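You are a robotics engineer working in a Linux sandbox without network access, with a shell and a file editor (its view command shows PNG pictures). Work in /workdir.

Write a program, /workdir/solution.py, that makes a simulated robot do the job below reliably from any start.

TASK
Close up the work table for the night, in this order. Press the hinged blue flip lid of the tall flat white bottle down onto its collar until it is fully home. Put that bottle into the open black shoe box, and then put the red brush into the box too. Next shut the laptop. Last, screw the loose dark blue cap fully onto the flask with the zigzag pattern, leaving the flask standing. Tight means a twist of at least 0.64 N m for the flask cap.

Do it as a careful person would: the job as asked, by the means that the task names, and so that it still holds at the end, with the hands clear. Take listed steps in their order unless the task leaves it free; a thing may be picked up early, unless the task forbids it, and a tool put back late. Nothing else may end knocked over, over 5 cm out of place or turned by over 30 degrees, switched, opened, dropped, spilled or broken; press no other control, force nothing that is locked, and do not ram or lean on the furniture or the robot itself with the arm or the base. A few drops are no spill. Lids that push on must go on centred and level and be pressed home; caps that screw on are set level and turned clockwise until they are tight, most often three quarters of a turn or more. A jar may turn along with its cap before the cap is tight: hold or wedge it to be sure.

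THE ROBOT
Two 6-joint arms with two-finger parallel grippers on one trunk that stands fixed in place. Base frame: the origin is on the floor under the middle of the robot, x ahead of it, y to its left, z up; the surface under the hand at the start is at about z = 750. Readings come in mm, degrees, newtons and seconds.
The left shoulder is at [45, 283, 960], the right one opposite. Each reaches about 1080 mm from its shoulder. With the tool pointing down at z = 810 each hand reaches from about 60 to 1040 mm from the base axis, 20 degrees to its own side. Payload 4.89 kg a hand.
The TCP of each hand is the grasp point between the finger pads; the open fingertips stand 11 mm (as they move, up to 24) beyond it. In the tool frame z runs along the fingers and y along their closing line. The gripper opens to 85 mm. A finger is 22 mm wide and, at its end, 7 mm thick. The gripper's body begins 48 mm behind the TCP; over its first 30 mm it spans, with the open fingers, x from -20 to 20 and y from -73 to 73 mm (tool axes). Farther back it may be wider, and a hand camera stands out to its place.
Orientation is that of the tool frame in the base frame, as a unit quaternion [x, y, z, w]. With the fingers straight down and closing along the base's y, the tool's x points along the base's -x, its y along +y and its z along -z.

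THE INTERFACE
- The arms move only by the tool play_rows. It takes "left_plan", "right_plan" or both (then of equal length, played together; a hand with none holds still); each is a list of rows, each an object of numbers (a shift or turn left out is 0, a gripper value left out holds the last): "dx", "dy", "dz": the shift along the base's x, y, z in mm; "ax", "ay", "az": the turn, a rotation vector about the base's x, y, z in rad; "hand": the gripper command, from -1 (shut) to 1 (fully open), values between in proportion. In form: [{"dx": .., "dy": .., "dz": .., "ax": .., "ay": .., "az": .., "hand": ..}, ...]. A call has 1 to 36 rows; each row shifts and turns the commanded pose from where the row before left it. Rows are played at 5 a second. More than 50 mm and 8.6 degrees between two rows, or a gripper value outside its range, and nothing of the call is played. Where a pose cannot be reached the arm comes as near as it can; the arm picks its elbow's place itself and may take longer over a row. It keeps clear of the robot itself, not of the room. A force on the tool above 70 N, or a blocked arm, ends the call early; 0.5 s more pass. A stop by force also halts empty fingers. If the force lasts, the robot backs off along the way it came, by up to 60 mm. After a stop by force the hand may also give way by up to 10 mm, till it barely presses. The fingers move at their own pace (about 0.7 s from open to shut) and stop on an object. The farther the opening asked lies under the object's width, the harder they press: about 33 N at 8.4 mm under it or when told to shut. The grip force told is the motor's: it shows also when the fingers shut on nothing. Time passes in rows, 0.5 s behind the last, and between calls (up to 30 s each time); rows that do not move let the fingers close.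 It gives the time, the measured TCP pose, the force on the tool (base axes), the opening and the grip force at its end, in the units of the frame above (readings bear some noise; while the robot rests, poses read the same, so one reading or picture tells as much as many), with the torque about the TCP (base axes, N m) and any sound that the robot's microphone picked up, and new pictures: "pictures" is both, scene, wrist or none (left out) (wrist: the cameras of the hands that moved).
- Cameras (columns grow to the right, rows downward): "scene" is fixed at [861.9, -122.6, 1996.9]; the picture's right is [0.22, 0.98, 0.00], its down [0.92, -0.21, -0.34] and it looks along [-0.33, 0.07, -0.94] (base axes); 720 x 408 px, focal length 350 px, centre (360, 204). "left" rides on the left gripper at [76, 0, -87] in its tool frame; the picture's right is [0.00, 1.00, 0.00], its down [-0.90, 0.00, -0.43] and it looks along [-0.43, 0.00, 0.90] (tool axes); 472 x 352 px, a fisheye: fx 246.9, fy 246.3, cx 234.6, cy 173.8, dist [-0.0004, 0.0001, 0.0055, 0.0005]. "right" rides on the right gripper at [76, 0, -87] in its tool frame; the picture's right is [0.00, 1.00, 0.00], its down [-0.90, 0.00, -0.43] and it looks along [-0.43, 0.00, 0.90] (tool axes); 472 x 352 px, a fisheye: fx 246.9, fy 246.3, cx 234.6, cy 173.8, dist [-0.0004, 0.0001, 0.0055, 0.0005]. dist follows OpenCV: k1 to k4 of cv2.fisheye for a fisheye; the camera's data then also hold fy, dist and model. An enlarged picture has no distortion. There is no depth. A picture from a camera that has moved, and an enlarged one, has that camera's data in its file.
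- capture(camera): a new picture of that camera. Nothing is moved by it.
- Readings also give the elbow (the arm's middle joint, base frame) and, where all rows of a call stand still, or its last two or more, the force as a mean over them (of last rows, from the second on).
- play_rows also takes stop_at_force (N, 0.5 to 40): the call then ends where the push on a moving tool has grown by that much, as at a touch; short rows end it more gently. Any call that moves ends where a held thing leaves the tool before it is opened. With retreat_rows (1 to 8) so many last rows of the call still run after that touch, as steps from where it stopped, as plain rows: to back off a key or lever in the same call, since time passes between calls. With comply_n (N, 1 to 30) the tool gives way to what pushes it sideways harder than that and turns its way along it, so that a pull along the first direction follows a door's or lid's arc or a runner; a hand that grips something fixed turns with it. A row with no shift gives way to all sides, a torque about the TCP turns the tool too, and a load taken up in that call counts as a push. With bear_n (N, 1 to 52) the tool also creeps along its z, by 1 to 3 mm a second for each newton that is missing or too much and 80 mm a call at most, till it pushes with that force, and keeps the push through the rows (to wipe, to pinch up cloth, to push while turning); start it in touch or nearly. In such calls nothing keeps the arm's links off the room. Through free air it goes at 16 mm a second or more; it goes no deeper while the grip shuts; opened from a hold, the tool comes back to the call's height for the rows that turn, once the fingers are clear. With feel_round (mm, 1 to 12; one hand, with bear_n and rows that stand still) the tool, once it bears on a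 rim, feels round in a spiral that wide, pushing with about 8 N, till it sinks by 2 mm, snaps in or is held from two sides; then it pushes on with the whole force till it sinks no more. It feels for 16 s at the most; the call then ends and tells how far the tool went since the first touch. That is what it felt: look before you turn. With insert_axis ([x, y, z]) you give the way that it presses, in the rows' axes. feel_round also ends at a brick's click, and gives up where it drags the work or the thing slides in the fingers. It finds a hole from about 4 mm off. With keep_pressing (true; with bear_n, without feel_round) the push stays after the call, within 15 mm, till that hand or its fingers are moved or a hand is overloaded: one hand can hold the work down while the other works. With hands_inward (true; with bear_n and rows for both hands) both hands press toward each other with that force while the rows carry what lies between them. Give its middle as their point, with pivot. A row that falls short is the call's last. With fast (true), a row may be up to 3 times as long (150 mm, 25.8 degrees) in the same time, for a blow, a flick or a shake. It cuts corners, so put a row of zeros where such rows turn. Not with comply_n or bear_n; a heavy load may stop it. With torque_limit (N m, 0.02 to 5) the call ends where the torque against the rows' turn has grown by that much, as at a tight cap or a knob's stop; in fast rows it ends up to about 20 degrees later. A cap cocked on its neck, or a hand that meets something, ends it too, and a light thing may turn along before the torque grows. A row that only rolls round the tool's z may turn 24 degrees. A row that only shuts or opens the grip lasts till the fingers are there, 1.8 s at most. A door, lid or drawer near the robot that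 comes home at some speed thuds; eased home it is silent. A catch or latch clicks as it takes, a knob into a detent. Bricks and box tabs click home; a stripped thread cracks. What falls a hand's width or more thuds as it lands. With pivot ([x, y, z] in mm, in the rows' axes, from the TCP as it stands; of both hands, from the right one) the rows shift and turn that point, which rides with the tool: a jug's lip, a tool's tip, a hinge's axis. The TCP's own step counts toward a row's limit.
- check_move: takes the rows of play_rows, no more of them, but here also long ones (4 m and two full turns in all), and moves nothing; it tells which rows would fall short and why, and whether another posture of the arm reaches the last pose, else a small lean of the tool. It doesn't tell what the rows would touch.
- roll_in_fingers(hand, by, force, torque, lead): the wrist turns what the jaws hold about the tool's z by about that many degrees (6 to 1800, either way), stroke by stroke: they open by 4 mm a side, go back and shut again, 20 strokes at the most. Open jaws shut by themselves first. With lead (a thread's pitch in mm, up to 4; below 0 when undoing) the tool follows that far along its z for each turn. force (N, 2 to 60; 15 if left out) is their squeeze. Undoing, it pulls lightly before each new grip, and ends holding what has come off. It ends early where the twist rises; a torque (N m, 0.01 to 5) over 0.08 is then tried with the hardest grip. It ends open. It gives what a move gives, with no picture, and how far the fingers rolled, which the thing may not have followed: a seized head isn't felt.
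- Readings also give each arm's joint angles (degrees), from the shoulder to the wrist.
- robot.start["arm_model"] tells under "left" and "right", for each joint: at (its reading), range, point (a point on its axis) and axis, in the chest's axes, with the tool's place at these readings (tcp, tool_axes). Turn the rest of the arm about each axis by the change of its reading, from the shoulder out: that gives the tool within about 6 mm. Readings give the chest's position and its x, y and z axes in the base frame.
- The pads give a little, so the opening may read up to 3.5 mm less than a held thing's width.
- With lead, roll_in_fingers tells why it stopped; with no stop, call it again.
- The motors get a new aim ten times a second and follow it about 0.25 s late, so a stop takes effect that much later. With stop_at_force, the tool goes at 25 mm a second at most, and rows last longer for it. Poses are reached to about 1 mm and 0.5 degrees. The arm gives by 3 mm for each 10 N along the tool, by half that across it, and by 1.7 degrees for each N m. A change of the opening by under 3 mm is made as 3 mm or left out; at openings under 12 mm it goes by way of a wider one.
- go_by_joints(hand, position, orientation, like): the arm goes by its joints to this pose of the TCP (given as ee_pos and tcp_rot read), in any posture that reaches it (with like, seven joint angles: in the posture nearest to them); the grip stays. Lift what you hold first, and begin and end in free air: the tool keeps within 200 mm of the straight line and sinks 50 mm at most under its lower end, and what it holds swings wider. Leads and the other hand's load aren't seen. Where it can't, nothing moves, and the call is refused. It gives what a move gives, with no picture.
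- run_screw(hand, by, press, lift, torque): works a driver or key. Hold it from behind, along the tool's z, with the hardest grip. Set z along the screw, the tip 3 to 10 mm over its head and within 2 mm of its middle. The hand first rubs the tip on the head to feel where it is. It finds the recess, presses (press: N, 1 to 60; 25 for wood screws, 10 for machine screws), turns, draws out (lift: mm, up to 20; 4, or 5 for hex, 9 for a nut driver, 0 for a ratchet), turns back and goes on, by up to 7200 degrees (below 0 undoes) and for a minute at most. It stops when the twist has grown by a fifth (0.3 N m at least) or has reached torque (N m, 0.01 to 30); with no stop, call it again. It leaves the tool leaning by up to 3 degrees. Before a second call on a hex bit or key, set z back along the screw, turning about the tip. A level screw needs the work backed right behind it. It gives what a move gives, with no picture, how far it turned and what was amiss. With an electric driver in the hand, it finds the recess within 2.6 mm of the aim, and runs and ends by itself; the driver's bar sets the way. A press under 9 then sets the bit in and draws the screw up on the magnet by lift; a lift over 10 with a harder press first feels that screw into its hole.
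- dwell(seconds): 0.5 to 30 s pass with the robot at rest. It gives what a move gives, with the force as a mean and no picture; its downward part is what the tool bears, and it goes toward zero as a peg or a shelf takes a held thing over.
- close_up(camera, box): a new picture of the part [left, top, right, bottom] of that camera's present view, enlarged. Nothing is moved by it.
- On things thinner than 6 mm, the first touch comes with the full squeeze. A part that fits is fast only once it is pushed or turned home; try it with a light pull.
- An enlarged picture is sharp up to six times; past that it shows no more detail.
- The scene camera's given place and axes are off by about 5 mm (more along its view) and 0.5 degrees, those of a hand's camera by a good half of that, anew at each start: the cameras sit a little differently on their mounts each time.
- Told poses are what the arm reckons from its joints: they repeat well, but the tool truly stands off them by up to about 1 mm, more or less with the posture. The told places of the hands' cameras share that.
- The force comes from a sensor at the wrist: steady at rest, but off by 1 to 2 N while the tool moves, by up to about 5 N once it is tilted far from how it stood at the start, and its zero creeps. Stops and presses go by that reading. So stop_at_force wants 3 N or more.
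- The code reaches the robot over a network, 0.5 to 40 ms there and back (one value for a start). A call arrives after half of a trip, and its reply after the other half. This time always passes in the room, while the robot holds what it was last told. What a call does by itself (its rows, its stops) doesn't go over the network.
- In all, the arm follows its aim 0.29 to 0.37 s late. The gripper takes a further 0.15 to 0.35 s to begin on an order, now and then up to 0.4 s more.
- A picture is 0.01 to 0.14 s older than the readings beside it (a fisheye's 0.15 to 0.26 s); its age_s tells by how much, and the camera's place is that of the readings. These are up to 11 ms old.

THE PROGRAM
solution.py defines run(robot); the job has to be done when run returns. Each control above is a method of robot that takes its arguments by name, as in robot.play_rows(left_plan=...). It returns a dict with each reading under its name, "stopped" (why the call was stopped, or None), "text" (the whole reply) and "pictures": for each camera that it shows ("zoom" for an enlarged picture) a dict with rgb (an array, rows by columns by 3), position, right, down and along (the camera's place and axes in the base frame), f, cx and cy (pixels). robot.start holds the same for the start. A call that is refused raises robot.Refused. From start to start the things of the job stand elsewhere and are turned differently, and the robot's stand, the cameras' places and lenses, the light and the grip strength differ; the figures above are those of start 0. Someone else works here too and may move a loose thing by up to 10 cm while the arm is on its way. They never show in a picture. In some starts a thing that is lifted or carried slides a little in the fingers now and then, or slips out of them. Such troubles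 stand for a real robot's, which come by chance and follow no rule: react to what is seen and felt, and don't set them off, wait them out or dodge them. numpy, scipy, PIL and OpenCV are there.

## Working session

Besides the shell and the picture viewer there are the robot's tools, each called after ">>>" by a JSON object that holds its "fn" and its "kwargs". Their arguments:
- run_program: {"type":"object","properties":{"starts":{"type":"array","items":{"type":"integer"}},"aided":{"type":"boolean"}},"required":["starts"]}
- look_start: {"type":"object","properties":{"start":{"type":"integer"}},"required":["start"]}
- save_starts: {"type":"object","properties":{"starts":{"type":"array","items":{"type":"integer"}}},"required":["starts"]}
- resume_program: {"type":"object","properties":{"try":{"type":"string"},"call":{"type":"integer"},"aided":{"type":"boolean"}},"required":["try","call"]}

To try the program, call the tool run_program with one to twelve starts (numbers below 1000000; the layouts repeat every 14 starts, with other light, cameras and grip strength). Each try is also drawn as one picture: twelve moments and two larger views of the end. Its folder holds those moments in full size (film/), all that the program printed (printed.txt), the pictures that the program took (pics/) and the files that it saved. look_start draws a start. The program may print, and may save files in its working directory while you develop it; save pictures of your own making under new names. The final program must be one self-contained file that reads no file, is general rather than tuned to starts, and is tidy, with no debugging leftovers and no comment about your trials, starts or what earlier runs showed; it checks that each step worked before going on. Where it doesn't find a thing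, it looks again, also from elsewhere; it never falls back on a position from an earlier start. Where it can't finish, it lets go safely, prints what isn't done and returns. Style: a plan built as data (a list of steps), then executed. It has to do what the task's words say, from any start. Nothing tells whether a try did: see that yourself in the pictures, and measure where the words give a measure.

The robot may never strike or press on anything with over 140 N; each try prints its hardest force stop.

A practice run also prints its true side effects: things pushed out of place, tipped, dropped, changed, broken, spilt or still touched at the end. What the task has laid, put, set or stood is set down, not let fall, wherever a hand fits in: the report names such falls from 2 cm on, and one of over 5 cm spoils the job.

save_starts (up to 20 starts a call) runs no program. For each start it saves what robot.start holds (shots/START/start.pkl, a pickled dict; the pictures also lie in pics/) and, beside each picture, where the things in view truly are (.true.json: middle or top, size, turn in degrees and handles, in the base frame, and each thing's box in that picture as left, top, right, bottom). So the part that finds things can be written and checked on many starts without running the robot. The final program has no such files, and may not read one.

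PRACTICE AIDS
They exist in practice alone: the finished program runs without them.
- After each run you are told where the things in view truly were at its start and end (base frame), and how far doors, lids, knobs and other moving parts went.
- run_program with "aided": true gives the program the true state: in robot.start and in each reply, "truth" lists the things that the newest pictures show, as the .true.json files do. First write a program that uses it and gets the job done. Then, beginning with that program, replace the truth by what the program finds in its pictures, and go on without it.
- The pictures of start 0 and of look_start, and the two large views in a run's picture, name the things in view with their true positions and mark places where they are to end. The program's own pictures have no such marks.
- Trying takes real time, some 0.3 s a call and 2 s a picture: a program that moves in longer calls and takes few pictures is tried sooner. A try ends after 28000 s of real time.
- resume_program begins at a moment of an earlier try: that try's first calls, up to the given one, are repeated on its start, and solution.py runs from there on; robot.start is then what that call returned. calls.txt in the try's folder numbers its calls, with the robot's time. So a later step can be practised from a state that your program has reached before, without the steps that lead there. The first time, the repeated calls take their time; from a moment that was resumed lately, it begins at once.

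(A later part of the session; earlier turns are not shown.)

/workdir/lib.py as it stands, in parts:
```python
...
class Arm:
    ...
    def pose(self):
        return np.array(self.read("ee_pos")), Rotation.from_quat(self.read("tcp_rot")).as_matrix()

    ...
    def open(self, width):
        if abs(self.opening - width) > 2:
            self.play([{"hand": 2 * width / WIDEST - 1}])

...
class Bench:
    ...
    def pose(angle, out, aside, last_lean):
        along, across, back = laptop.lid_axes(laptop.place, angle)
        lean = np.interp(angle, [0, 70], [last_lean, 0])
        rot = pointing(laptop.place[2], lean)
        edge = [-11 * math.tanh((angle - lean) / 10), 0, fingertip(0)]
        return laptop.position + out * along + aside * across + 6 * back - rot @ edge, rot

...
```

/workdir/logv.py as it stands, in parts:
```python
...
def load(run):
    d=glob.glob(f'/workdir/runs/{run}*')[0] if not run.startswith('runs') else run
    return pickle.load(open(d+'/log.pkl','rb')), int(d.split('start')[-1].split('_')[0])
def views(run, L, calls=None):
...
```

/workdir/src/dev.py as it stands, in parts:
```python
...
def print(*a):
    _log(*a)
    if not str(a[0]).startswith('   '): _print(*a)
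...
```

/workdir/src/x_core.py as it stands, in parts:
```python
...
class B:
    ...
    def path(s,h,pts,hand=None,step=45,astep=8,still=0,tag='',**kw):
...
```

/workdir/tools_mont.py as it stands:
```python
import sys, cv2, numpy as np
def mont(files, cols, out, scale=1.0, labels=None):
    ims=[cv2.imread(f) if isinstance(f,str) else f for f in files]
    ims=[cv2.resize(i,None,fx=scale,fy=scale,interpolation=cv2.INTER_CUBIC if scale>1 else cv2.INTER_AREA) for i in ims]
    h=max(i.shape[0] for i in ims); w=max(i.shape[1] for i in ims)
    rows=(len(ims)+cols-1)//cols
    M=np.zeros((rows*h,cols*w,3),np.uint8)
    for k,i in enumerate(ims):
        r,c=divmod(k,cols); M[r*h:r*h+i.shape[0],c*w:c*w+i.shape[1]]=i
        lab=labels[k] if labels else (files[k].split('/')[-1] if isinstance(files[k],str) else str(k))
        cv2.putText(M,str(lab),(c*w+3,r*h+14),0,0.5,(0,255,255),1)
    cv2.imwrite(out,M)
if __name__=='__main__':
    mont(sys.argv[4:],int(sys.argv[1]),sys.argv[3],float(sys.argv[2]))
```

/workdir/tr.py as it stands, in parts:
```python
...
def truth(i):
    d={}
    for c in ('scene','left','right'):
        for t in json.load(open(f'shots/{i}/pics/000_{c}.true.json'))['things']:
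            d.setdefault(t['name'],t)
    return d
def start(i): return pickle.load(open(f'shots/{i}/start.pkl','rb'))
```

```bash
cd /workdir && cut -c1-230 runs/018_start4/dev.txt | head -30; cat runs/018_start4/calls.txt | head -50 | cut -c1-200
```

```text
1. find the things on the table
      [call 17 t=26.0] stopped in row 11 (right hand): the force on the tool passed its limit at 93 N (the readings are from after th 
  the right arm was stopped on its way: stopped in row 11 (right hand): the force on the tool passed its limit at 93 N (the readings are from after the stop); the commanded pose is now the measured one
      [call 34 t=47.8] stopped in row 11 (right hand): the force on the tool passed its limit at 76 N (the readings are from after th 
  the right arm was stopped on its way: stopped in row 11 (right hand): the force on the tool passed its limit at 76 N (the readings are from after the stop); the commanded pose is now the measured one
      [call 51 t=69.9] stopped in row 11 (right hand): the force on the tool passed its limit at 78 N (the readings are from after th 
  the right arm was stopped on its way: stopped in row 11 (right hand): the force on the tool passed its limit at 78 N (the readings are from after the stop); the commanded pose is now the measured one
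      [call 52 t=71.5] stopped in row 3 (right hand): the force on the tool passed its limit at 125 N (the readings are from after th 
  the right arm was stopped on its way: stopped in row 3 (right hand): the force on the tool passed its limit at 125 N (the readings are from after the stop); the commanded pose is now the measured one
      [call 53 t=73.1] stopped in row 4 (right hand): the force on the tool passed its limit at 70 N (the readings are from after the 
  the right arm was stopped on its way: stopped in row 4 (right hand): the force on the tool passed its limit at 70 N (the readings are from after the stop); the commanded pose is now the measured one
      [call 54 t=74.1] stopped in row 3 (right hand): the force on the tool passed its limit at 78 N (the readings are from after the 
  the right arm was stopped on its way: stopped in row 3 (right hand): the force on the tool passed its limit at 78 N (the readings are from after the stop); the commanded pose is now the measured one
Not done: find the things on the table; press the bottle's flip lid home; put the bottle into the box; put the brush into the box; shut the laptop; screw the cap onto the flask
cpu 1
1 4.5 s play_rows
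2 7.4 s play_rows
3 8.4 s dwell
4 8.4 s capture
5 11.2 s play_rows
6 12.2 s dwell
7 12.2 s capture
8 14.7 s play_rows
9 15.8 s dwell
10 15.8 s capture
11 17.7 s play_rows
12 18.7 s dwell
13 18.7 s capture
14 21.8 s play_rows
15 22.8 s dwell
16 22.8 s capture
17 26.0 s play_rows
18 28.3 s play_rows
19 29.6 s play_rows
20 30.6 s dwell
21 30.6 s capture
22 33.4 s play_rows
23 34.4 s dwell
24 34.4 s capture
25 36.9 s play_rows
26 37.9 s dwell
27 37.9 s capture
28 39.8 s play_rows
29 40.8 s dwell
30 40.8 s capture
31 44.0 s play_rows
32 45.0 s dwell
33 45.0 s capture
34 47.8 s play_rows
35 50.1 s play_rows
36 51.4 s play_rows
37 52.4 s dwell
38 52.4 s capture
39 55.3 s play_rows
40 56.4 s dwell
41 56.4 s capture
42 58.9 s play_rows
43 59.9 s dwell
44 59.9 s capture
45 61.8 s play_rows
46 62.8 s dwell
47 62.8 s capture
48 66.0 s play_rows
49 67.0 s dwell
50 67.0 s capture
```

```bash
cd /workdir && ls runs/018_start4 runs/018_start4/film runs/018_start4/pics
```

```text
runs/018_start4:
calls.txt
dev.txt
film
film.png
log.pkl
pics
printed.txt
solution.py

runs/018_start4/film:
00_0s.png
01_7s.png
02_15s.png
03_28s.png
04_33s.png
05_40s.png
06_45s.png
07_50s.png
08_55s.png
09_67s.png
10_73s.png
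11_74s.png

runs/018_start4/pics:
000_left.json
000_left.png
000_right.json
000_right.png
000_scene.json
000_scene.png
005_right.json
005_right.png
008_right.json
008_right.png
012_right.json
012_right.png
015_right.json
015_right.png
019_right.json
019_right.png
025_right.json
025_right.png
029_right.json
029_right.png
032_right.json
032_right.png
036_right.json
036_right.png
040_right.json
040_right.png
046_right.json
046_right.png
050_right.json
050_right.png
053_right.json
053_right.png
057_right.json
057_right.png
061_right.json
061_right.png
```

View /workdir/runs/018_start4/film.png

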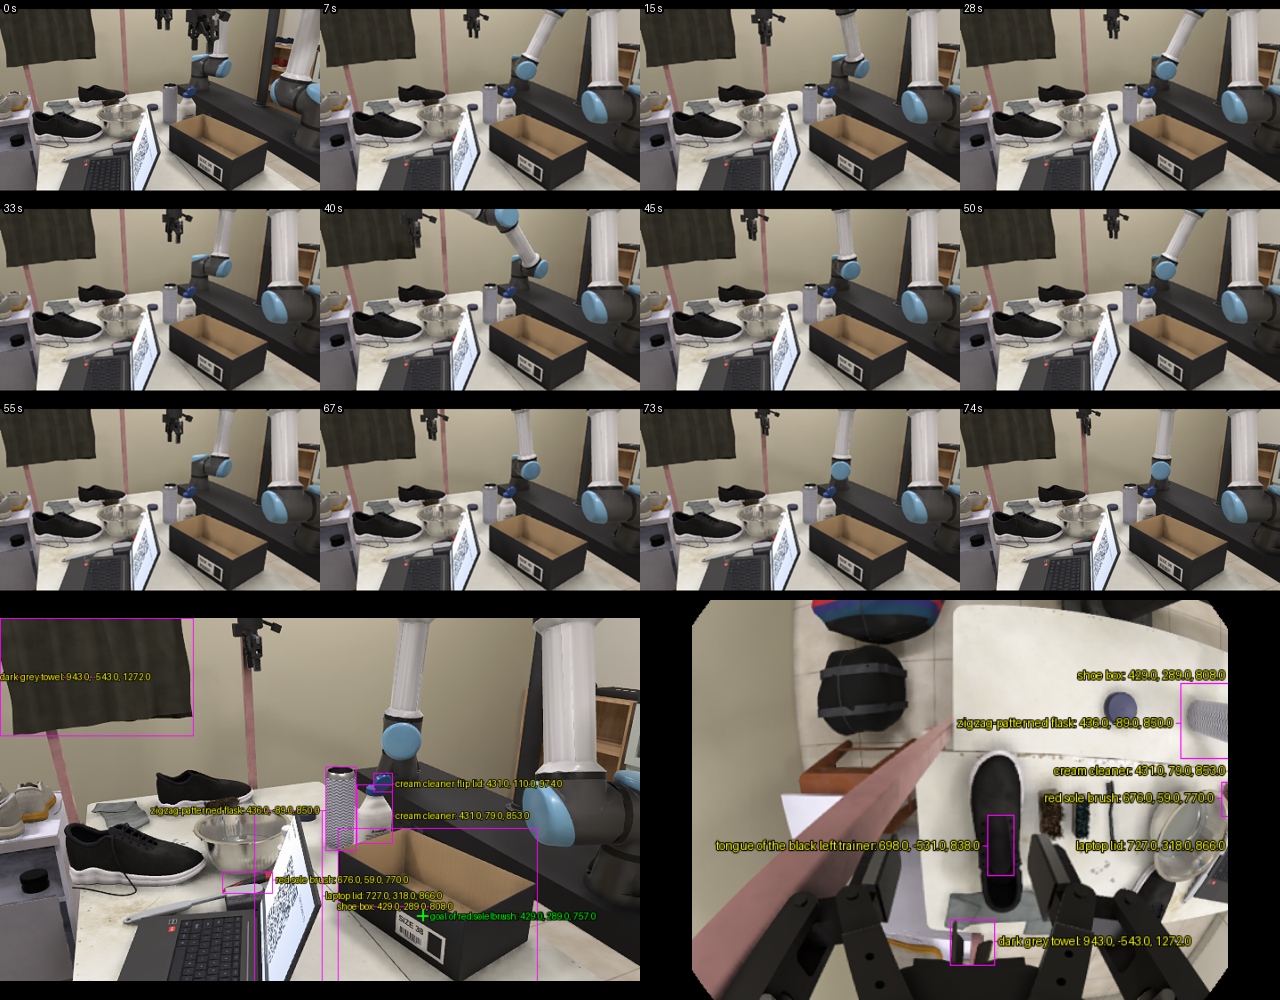

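```bash
cd /workdir && cat tr.py | head -40; python3 - <<'E'
import json,glob
for s in range(14):
    for f in glob.glob(f'shots/{s}/*scene*.true.json')+glob.glob(f'shots/{s}/pics/*scene*.true.json'):
        d=json.load(open(f))
        items = d if isinstance(d,list) else d.get('things',d)
        if s==4: print([t['name'] for t in items])
        for t in items:
            if 'pole' in t['name'] or 'towel' in t['name'] or 'rack' in t['name'] or 'post' in t['name'] or 'steel bowl' in t['name']:
                print(s,t)
E
tail -5 runs/018_start4/calls.txt; cat runs/018_start4/printed.txt | cut -c1-400| tail -12
```

```text
import json,glob,pickle
def truth(i):
    d={}
    for c in ('scene','left','right'):
        for t in json.load(open(f'shots/{i}/pics/000_{c}.true.json'))['things']:
            d.setdefault(t['name'],t)
    return d
def start(i): return pickle.load(open(f'shots/{i}/start.pkl','rb'))
1 {'name': 'steel bowl', 'centre': [687.0, -144.0, 798.0], 'size': [226.0, 223.0, 96.0], 'yaw': 90.0, 'tilt': 0, 'foot_top_z': [750.0, 846.0], 'box': [228, 268, 362, 374]}
3 {'name': 'steel bowl', 'centre': [687.0, -143.0, 798.0], 'size': [226.0, 223.0, 96.0], 'yaw': 90.0, 'tilt': 0, 'foot_top_z': [750.0, 846.0], 'box': [208, 294, 362, 405]}
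['cream cleaner flip lid', 'cream cleaner', 'shoe box', 'red sole brush', 'laptop lid', 'zigzag-patterned flask', 'foam cleaner pump', 'pump collar', 'foam cleaner bottle']
5 {'name': 'steel bowl', 'centre': [687.0, -144.0, 798.0], 'size': [226.0, 223.0, 96.0], 'yaw': 90.0, 'tilt': 0, 'foot_top_z': [750.0, 846.0], 'box': [220, 227, 327, 306]}
6 {'name': 'steel bowl', 'centre': [687.0, -194.0, 798.0], 'size': [226.0, 223.0, 96.0], 'yaw': 90.0, 'tilt': 0, 'foot_top_z': [750.0, 846.0], 'box': [293, 96, 357, 158]}
7 {'name': 'steel bowl', 'centre': [687.0, -144.0, 798.0], 'size': [226.0, 223.0, 96.0], 'yaw': 90.0, 'tilt': 0, 'foot_top_z': [750.0, 846.0], 'box': [160, 217, 270, 292]}
9 {'name': 'steel bowl', 'centre': [687.0, -94.0, 798.0], 'size': [226.0, 223.0, 96.0], 'yaw': 90.0, 'tilt': 0, 'foot_top_z': [750.0, 846.0], 'box': [262, 213, 320, 272]}
10 {'name': 'steel bowl', 'centre': [687.0, -144.0, 798.0], 'size': [226.0, 223.0, 96.0], 'yaw': 90.0, 'tilt': 0, 'foot_top_z': [750.0, 846.0], 'box': [266, 266, 373, 350]}
12 {'name': 'steel bowl', 'centre': [687.0, -144.0, 798.0], 'size': [226.0, 223.0, 96.0], 'yaw': 90.0, 'tilt': 0, 'foot_top_z': [750.0, 846.0], 'box': [291, 175, 361, 228]}
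50 67.0 s capture
51 69.9 s play_rows
52 71.5 s play_rows
53 73.1 s play_rows
54 74.1 s play_rows
1. find the things on the table
  the right arm was stopped on its way: stopped in row 11 (right hand): the force on the tool passed its limit at 93 N (the readings are from after the stop); the commanded pose is now the measured one
  the right arm was stopped on its way: stopped in row 11 (right hand): the force on the tool passed its limit at 76 N (the readings are from after the stop); the commanded pose is now the measured one
  the right arm was stopped on its way: stopped in row 11 (right hand): the force on the tool passed its limit at 78 N (the readings are from after the stop); the commanded pose is now the measured one
  the right arm was stopped on its way: stopped in row 3 (right hand): the force on the tool passed its limit at 125 N (the readings are from after the stop); the commanded pose is now the measured one
  the right arm was stopped on its way: stopped in row 4 (right hand): the force on the tool passed its limit at 70 N (the readings are from after the stop); the commanded pose is now the measured one
  the right arm was stopped on its way: stopped in row 3 (right hand): the force on the tool passed its limit at 78 N (the readings are from after the stop); the commanded pose is now the measured one
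Not done: find the things on the table; press the bottle's flip lid home; put the bottle into the box; put the brush into the box; shut the laptop; screw the cap onto the flask
```

View /workdir/runs/018_start4/pics/000_scene.png

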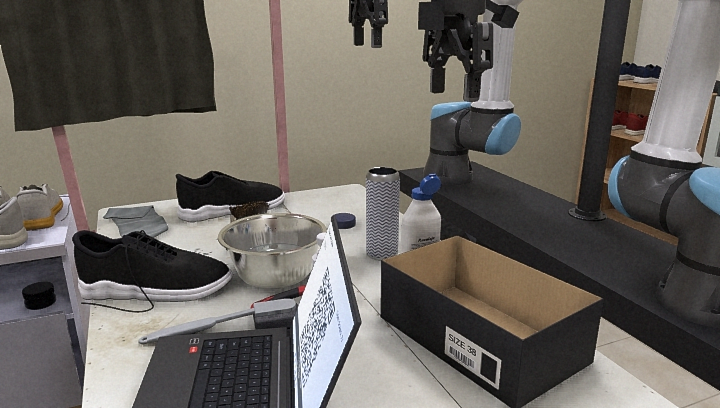

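```bash
cd /workdir && cat logv.py; python3 - <<'E'
import pickle,numpy as np
L=pickle.load(open('runs/018_start4/log.pkl','rb'))
for n,name,a,pics,st,T,_ in L[:6]:
    print(n,name,st['right_ee_pos'],st['right_tcp_rot'])
E
python3 tools_mont.py 3 1 tmp/m.png runs/018_start4/pics/0{05,08,12,15,19,00}_right.png
```

```text
"""dev: rebuild views from a run's log.pkl"""
import pickle, glob, numpy as np, tr
def load(run):
    d=glob.glob(f'/workdir/runs/{run}*')[0] if not run.startswith('runs') else run
    return pickle.load(open(d+'/log.pkl','rb')), int(d.split('start')[-1].split('_')[0])
def views(run, L, calls=None):
    log,i=load(run); st=tr.start(i%14)
    class R: start=st
    rig=L.Rig(R); vs=[]
    for n,name,args,pics,state,T,extra in log:
        if calls is not None and n not in calls: continue
        rig.state.update(state)
        for a,(s,l) in zip(rig.arms,extra): a.camera_shift,a.load=s,l
        arm=[a for a in rig.arms if a.name==args['camera']][0] if args.get('camera') in ('left','right') else None
        for k,p in pics.items():
            v=L.View(p, arm.pose[1]@arm.camera_shift if arm else np.zeros(3), [] if k=='zoom' else np.vstack([a.body() for a in rig.arms]))
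            v.n=n; v.raw=p['rgb']; v.T=T; v.pose=arm.pose if arm else None; v.kind=k; v.state=state
            vs.append(v)
    return vs
4 capture [400.0, -400.0, 1160.2] [0.0, 1.0, 0.0, 0.0]
7 capture [400.3, -130.0, 1159.9] [0.0, 1.0, 0.0, 0.0]
10 capture [640.1, -130.3, 1160.3] [0.0, 1.0, 0.0, 0.0]
13 capture [769.9, -129.5, 1160.2] [0.0, 1.0, 0.0, 0.0]
16 capture [639.7, -399.9, 1159.9] [0.0, 1.0, 0.0, 0.0]
21 capture [400.6, -398.3, 1159.0] [0.0, 1.0, 0.004, 0.003]
```

View /workdir/tmp/m.png

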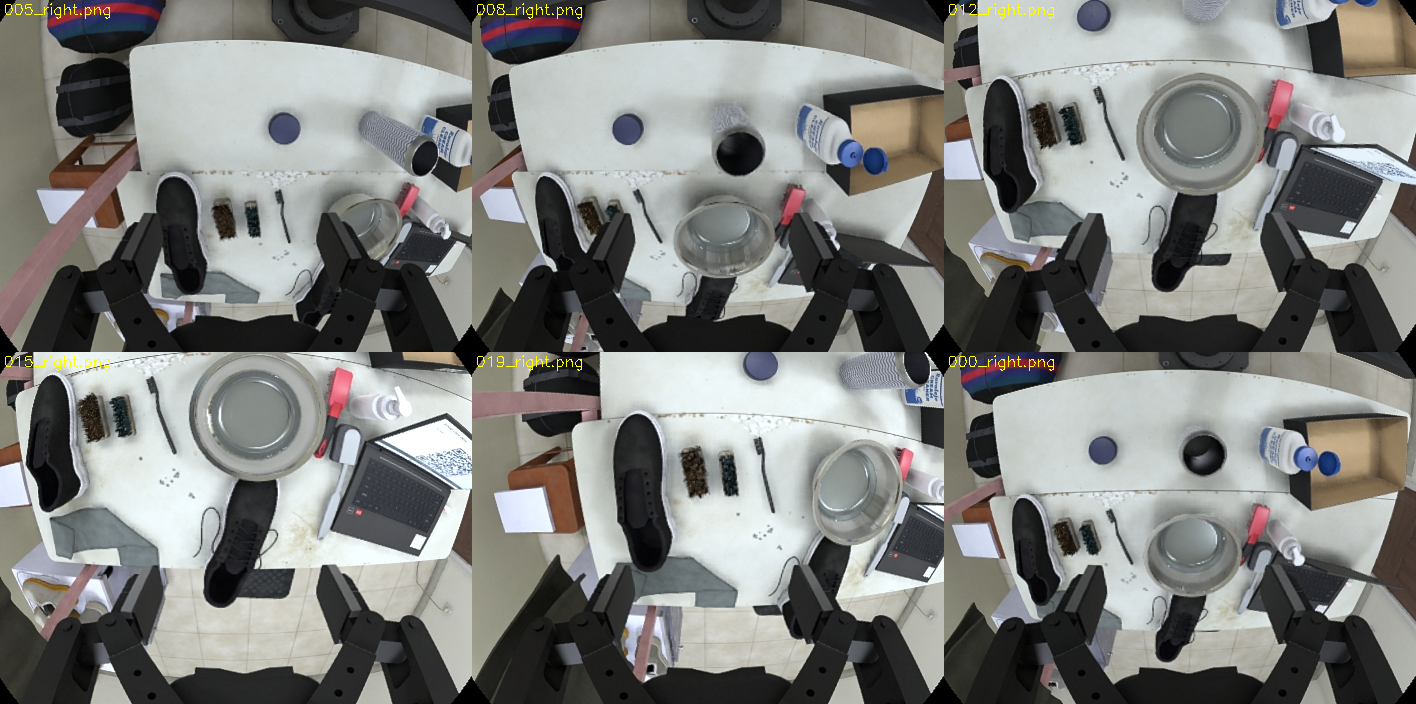

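```bash
cd /workdir && cat > tmp/t30.py <<'E'
import sys; sys.path.insert(0,'.')
import lib as L, logv, numpy as np, cv2
np.set_printoptions(suppress=True,precision=1)
def rays(v,px):
    d=(px-v.centre)/v.focal; r=np.hypot(*d.T)
    th=r.copy()
    for _ in range(5): th=r/np.polyval([*v.fisheye[::-1],1.0],th*th)
    loc=np.column_stack([d/r[:,None]*np.sin(th)[:,None],np.cos(th)])
    return loc@v.axes
for run in ['018_start4','018_start5','018_start6']:
    vs=logv.views(run,L,range(0,40))
    planes=[]
    for v in vs[:10]:
        if v.pose[0][1]>0: continue
        r,g,b=np.moveaxis(v.rgb,2,0)
        m=((r-g)/(r+.1)>0.13)&(np.abs(g-b)<0.06)&(v.grey>0.3)
        m[:,150:]=0
        n,lab,st,_=cv2.connectedComponentsWithStats(m.astype(np.uint8))
        if n<2: continue
        k=1+st[1:,4].argmax()
        if st[k,4]<1000: continue
        ys,xs=np.nonzero(lab==k); R=rays(v,np.column_stack([xs,ys]).astype(float))
        nrm=np.linalg.svd(R,full_matrices=False)[2][2]
        planes.append((nrm,nrm@v.origin)); print(run,v.n,st[k])
    for z in (750,1000,1200,1400):
        A=np.array([p[0][:2] for p in planes]); b=np.array([p[1]-p[0][2]*z for p in planes])
        print(z,np.linalg.lstsq(A,b,rcond=None)[0])
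E
python3 tmp/t30.py; python3 - <<'E'
import sys; sys.path.insert(0,'/workdir')
import tr
import os; os.chdir('/workdir')
for i in range(14):
    T=tr.truth(i); s=tr.start(i)
    print(i,[ (T[n]['centre'][:2] if n in T else None) for n in ('red sole brush','zigzag-patterned flask','flask cap','cream cleaner','shoe box')], s['right_ee_pos'], s['left_ee_pos'])
E
```

```text
018_start4 4 [   0  141  139  197 5421]
018_start4 13 [  40  213   58   76 1047]
018_start4 16 [   0   39  128   30 2818]
018_start4 21 [   0  142  136  196 5334]
018_start4 30 [  38  212   59   78 1110]
018_start4 33 [   0   38  129   30 2815]
750 [ 569.8 -339.3]
1000 [ 565.8 -328.5]
1200 [ 562.6 -319.8]
1400 [ 559.4 -311.2]
018_start5 4 [   0  144  117  150 3651]
018_start5 13 [  22  214   60   77 1096]
018_start5 16 [   0   45  104   27 2066]
750 [ 560.6 -338.5]
1000 [ 555.1 -319.4]
1200 [ 550.7 -304.1]
1400 [ 546.3 -288.8]
018_start6 4 [   0  143  101  113 2589]
018_start6 13 [  11  210   61   75 1043]
018_start6 16 [   0   49   89   24 1577]
750 [ 551.4 -314.5]
1000 [ 544.9 -295.8]
1200 [ 539.8 -280.8]
1400 [ 534.7 -265.8]
0 [[726.0, 9.0], [522.0, -465.0], [500.0, -350.0], [385.0, 35.0], [456.0, 375.0]] [586.2, -320.8, 1183.9] [507.5, 237.7, 1225.7]
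1 [[676.0, 9.0], [453.0, -151.0], None, [543.0, 141.0], [435.0, 434.0]] [457.2, -126.7, 1177.7] [489.6, 273.3, 1196.0]
2 [[676.0, 9.0], [412.0, -243.0], None, [488.0, -140.0], [509.0, 306.0]] [546.2, -334.8, 1223.8] [537.2, 159.6, 1132.1]
3 [[676.0, 9.0], [345.0, -115.0], [450.0, -350.0], [471.0, -168.0], [433.0, 177.0]] [594.4, -321.9, 1179.2] [531.6, 177.4, 1174.3]
4 [[676.0, 59.0], [436.0, -89.0], None, [431.0, 79.0], [429.0, 289.0]] [457.8, -123.5, 1222.6] [492.3, 268.2, 1173.5]
5 [[676.0, 9.0], [376.0, -235.0], [450.0, -350.0], [415.0, 11.0], [397.0, 332.0]] [534.4, -171.3, 1131.0] [525.1, 195.7, 1138.4]
6 [[676.0, -41.0], [392.0, -107.0], None, [534.0, -11.0], [596.0, 355.0]] [514.9, -222.0, 1183.1] [486.9, 278.1, 1159.6]
7 [[676.0, 9.0], [470.0, -91.0], None, [339.0, 94.0], [398.0, 338.0]] [529.8, -183.1, 1192.9] [494.8, 263.2, 1230.2]
8 [[726.0, 9.0], [434.0, -146.0], None, [570.0, -13.0], [538.0, 328.0]] [458.1, -123.7, 1214.0] [483.7, 283.5, 1200.0]
9 [[676.0, 59.0], [474.0, -95.0], None, [296.0, 125.0], [529.0, 395.0]] [468.9, -70.9, 1155.8] [489.0, 274.4, 1167.8]
10 [[676.0, 9.0], [434.0, -89.0], [450.0, -350.0], [343.0, -220.0], [428.0, 386.0]] [521.9, -206.1, 1161.9] [518.0, 213.6, 1191.6]
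11 [[618.0, 124.0], [467.0, -489.0], None, [463.0, -139.0], [497.0, 350.0]] [490.7, -270.9, 1236.4] [550.6, 108.4, 1135.9]
12 [[676.0, 9.0], [515.0, -148.0], None, [345.0, 21.0], [505.0, 381.0]] [531.5, -178.1, 1168.9] [495.0, 262.9, 1149.5]
13 [[726.0, 9.0], [497.0, -146.0], None, [508.0, 180.0], [472.0, 423.0]] [457.1, -127.7, 1196.8] [487.8, 359.0, 1164.8]
```

```bash
cd /workdir && sed -i 's/if st\[k,4\]<1000: continue/if st[k,4]<600 or st[k,0]>2: continue/; s/\[.018_start4.,.018_start5.,.018_start6.\]/["018_start4","018_start5","018_start6","018_start11","017_start0"]/' tmp/t30.py && python3 tmp/t30.py; python3 - <<'E'
import sys; sys.path.insert(0,'/workdir')
import tr
import os; os.chdir('/workdir')
for i in (0,5,11):
    T=tr.truth(i)
    for n,t in T.items(): print(i,n,t['centre'],t['size'],t['yaw'])
E
```

```text
018_start4 4 [   0  141  139  197 5421]
018_start4 7 [  0 151  54  51 962]
018_start4 16 [   0   39  128   30 2818]
018_start4 21 [   0  142  136  196 5334]
018_start4 24 [  0 151  54  52 960]
018_start4 33 [   0   38  129   30 2815]
750 [ 523.6 -646. ]
1000 [ 518.7 -636.4]
1200 [ 514.8 -628.8]
1400 [ 510.9 -621.1]
018_start5 4 [   0  144  117  150 3651]
018_start5 7 [  0 153  38  36 654]
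018_start5 16 [   0   45  104   27 2066]
750 [ 521.9 -703.1]
1000 [ 518.2 -683.2]
1200 [ 515.3 -667.3]
1400 [ 512.3 -651.3]
018_start6 4 [   0  143  101  113 2589]
018_start6 16 [   0   49   89   24 1577]
750 [ 517.5 -743.4]
1000 [ 510.6 -731. ]
1200 [ 505.1 -721. ]
1400 [ 499.6 -711. ]
018_start11 20 [   0  162  104  140 2934]
018_start11 32 [   0   73   87   36 1472]
750 [ 571.  -754.4]
1000 [ 563.2 -737.8]
1200 [ 556.9 -724.6]
1400 [ 550.7 -711.3]
017_start0 20 [   0  160  123  181 4248]
017_start0 23 [  0 168  43  47 718]
017_start0 32 [   0   71  107   43 2052]
750 [ 576.  -700.6]
1000 [ 570.6 -687.9]
1200 [ 566.2 -677.7]
1400 [ 561.8 -667.6]Traceback (most recent call last):
  File "<stdin>", line 6, in <module>
KeyError: 'size'
```

```bash
cd /workdir && cut -c1-200 runs/018_start2/dev.txt | head -30; echo; cut -c1-230 runs/018_start3/dev.txt | head -60
```

```text
1. find the things on the table
    [find 32] bottle 10v True q0.63 [ 491. -144.  255.  113.] err [ 2.6 -3.6  0.2  2.9]
    [find 32] box 10v True q0.97 [506. 304.  34.] err [-3.1 -2.3 -0. ]
    [find 32] brush 10v True q0.56 [678.   7. 170.] err [ 1.8 -2.1  1.7]
    [find 32] laptop 10v True q0.78 [765. 249. -14. 111.] err [-4.3 -8.   1.3  0.4]
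    [find 32] flask 10v True q0.83 [ 413. -245.] err [ 1.3 -1.8]
    [find 32] cap 10v False q0.19 None 
    [find 63] cap 10v False q0.15 None 
    [find 94] cap 10v False q0.10 None 
  not found: cap
    [find 125] bottle 10v True q0.64 [ 491. -144.  255.  113.] err [ 2.6 -3.7 -0.4  2.6]
    [find 125] box 10v True q0.97 [507. 304.  34.] err [-2.3 -2.   0. ]
    [find 125] brush 10v True q0.57 [678.   7. 170.] err [ 1.8 -1.9  2. ]
    [find 125] laptop 10v True q0.78 [764. 250. -15. 111.] err [-5.  -7.   1.2  0.3]
    [find 125] flask 10v True q0.83 [ 414. -245.] err [ 1.8 -2.5]
    [find 125] cap 10v False q0.20 None 
    [find 156] cap 10v False q0.15 None 
    [find 187] cap 10v False q0.09 None 
  not found: cap
    [find 218] bottle 10v True q0.64 [ 491. -144.  254.  113.] err [ 2.6 -3.7 -1.2  3.2]
    [find 218] box 10v True q0.97 [506. 304.  34.] err [-3.3 -2.3  0.2]
    [find 218] brush 10v True q0.56 [678.   7. 170.] err [ 1.7 -2.2  1.7]
    [find 218] laptop 10v True q0.78 [764. 249. -15. 111.] err [-4.9 -7.9  1.1  0.5]
    [find 218] flask 10v True q0.83 [ 414. -245.] err [ 1.6 -2.4]
    [find 218] cap 10v False q0.19 None 
    [find 249] cap 10v False q0.15 None 
    [find 280] cap 10v False q0.08 None 
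  not found: cap
Not done: find the things on the table; press the bottle's flip lid home; put the bottle into the box; put the brush into the box; shut the laptop; screw the cap onto the flask
cpu 32

1. find the things on the table
    [find 32] bottle 10v True q0.65 [ 475. -167.  203.  112.] err [ 4.   1.1 -1.1  2.3]
    [find 32] box 10v True q0.92 [434. 176.  76.] err [ 1.  -0.8 -0.2]
    [find 32] brush 10v True q0.55 [679.  12. 171.] err [3.4 2.7 1.8]
    [find 32] laptop 10v True q0.79 [765. 253. -15. 110.] err [-4.2 -3.7  1.  -0.8]
    [find 32] flask 10v True q0.74 [ 349. -115.] err [ 4.1 -0.3]
    [find 32] cap 10v True q0.51 [ 453. -350.] err [3.2 0.3]
2. press the bottle's flip lid home
    [find 41] bottle 3v True q0.71 [ 473. -166.  204.  102.] err [ 1.6  1.6 -0.5 -8.3]
    [best] reach the flip lid: 66 of 3/4 ['right']
      [call 50 t=85.1] stopped in row 7 (right hand): the force on the tool changed by as much as was asked; the commanded pose now l ['heard: click']
  the flip lid was pressed down to -0.2 mm from home
    [find 62] bottle 3v True q0.64 [ 471. -169.  204.    0.] err [ 0.1 -1.3 -0.5  0. ]
3. put the bottle into the box
    [find 72] box 3v True q0.92 [433. 178.  75.] err [-0.1  1.3 -0.8]
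    [find 82] bottle 3v True q0.65 [ 469. -167.  204.    0.] err [-2.   1.4 -0.5  0. ]
    [best] put the bottle into the box: 67 of 4/4 ['right']
      [hold 89 t=167.6] bottle tcp [ 469. -166.  938.] w 44.9 g 22.8 F [-0.2, -0.5, -7.4] M [0.06, 0.05, 0.0] in hand [-2.  2. 78.] tilt 0
      [hold 90 t=168.8] bottle tcp [ 468. -166.  998.] w 44.9 g 23.2 F [0.2, 0.4, -6.9] M [-0.07, 0.02, -0.02] in hand [-1.  1. 78.] tilt 0
    [best] put the bottle into the box: 62 of 2/4 []
      [hold 91 t=174.2] bottle tcp [ 452.  -49. 1149.] w 4.8 g 1.7 F [0.4, -0.1, -0.3] M [0.03, 0.06, 0.0] in hand [  42. -138.  375.] tilt 90
      [call 91 t=174.2] stopped in row 24 (right hand): the held thing left the tool; the commanded pose is now the measured one ['heard: thud']
  the bottle slipped out of the fingers
    [find 101] box 3v True q0.92 [433. 177.  75.] err [-0.3 -0.  -1. ]
    [find 112] bottle 3v False q0.00 [451. -49. 204.   0.] 
    [find 121] bottle 3v False q0.00 [451. -49. 204.   0.] 
    [find 152] bottle 10v False q0.00 [451. -49. 204.   0.] 
    [find 162] bottle 3v False q0.00 [451. -49. 204.   0.] 
    [find 193] bottle 10v True q0.46 [ 238. -540.   86.  171.] err [-289.5 -369.7  142.3  171.3]
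    [find 203] bottle 3v False q0.22 [ 238. -540.   86.  171.] 
    [find 234] bottle 10v False q0.00 [ 238. -540.   86.  171.] 
    [find 244] bottle 3v False q0.21 [ 238. -540.   86.  171.] 
    [find 275] bottle 10v False q0.00 [ 238. -540.   86.  171.] 
  the bottle cannot be seen clearly
    [find 284] box 3v True q0.92 [433. 177.  75.] err [-0.5 -0.4 -0.7]
    [find 294] bottle 3v False q0.22 [ 238. -540.   86.  171.] 
    [find 303] bottle 3v False q0.24 [ 238. -540.   86.  171.] 
    [find 334] bottle 10v False q0.37 [ 238. -540.   86.  171.] 
    [find 344] bottle 3v False q0.20 [ 238. -540.   86.  171.] 
    [find 375] bottle 10v True q0.46 [ 237. -541.   90.  106.] err [-289.6 -370.8  145.5  106.4]
    [find 385] bottle 3v False q0.21 [ 237. -541.   90.  106.] 
    [find 416] bottle 10v False q0.00 [ 237. -541.   90.  106.] 
    [find 426] bottle 3v False q0.21 [ 237. -541.   90.  106.] 
    [find 457] bottle 10v False q0.00 [ 237. -541.   90.  106.] 
  the bottle cannot be seen clearly
Not done: put the bottle into the box; put the brush into the box; shut the laptop; screw the cap onto the flask
cpu 32
```

```bash
cd /workdir && ls runs/018_start2/pics | grep right.png | head -8; python3 tools_mont.py 3 1 tmp/m.png $(ls runs/018_start2/pics/*right.png | head -6)
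```

```text
000_right.png
024_right.png
028_right.png
031_right.png
035_right.png
039_right.png
043_right.png
046_right.png
```

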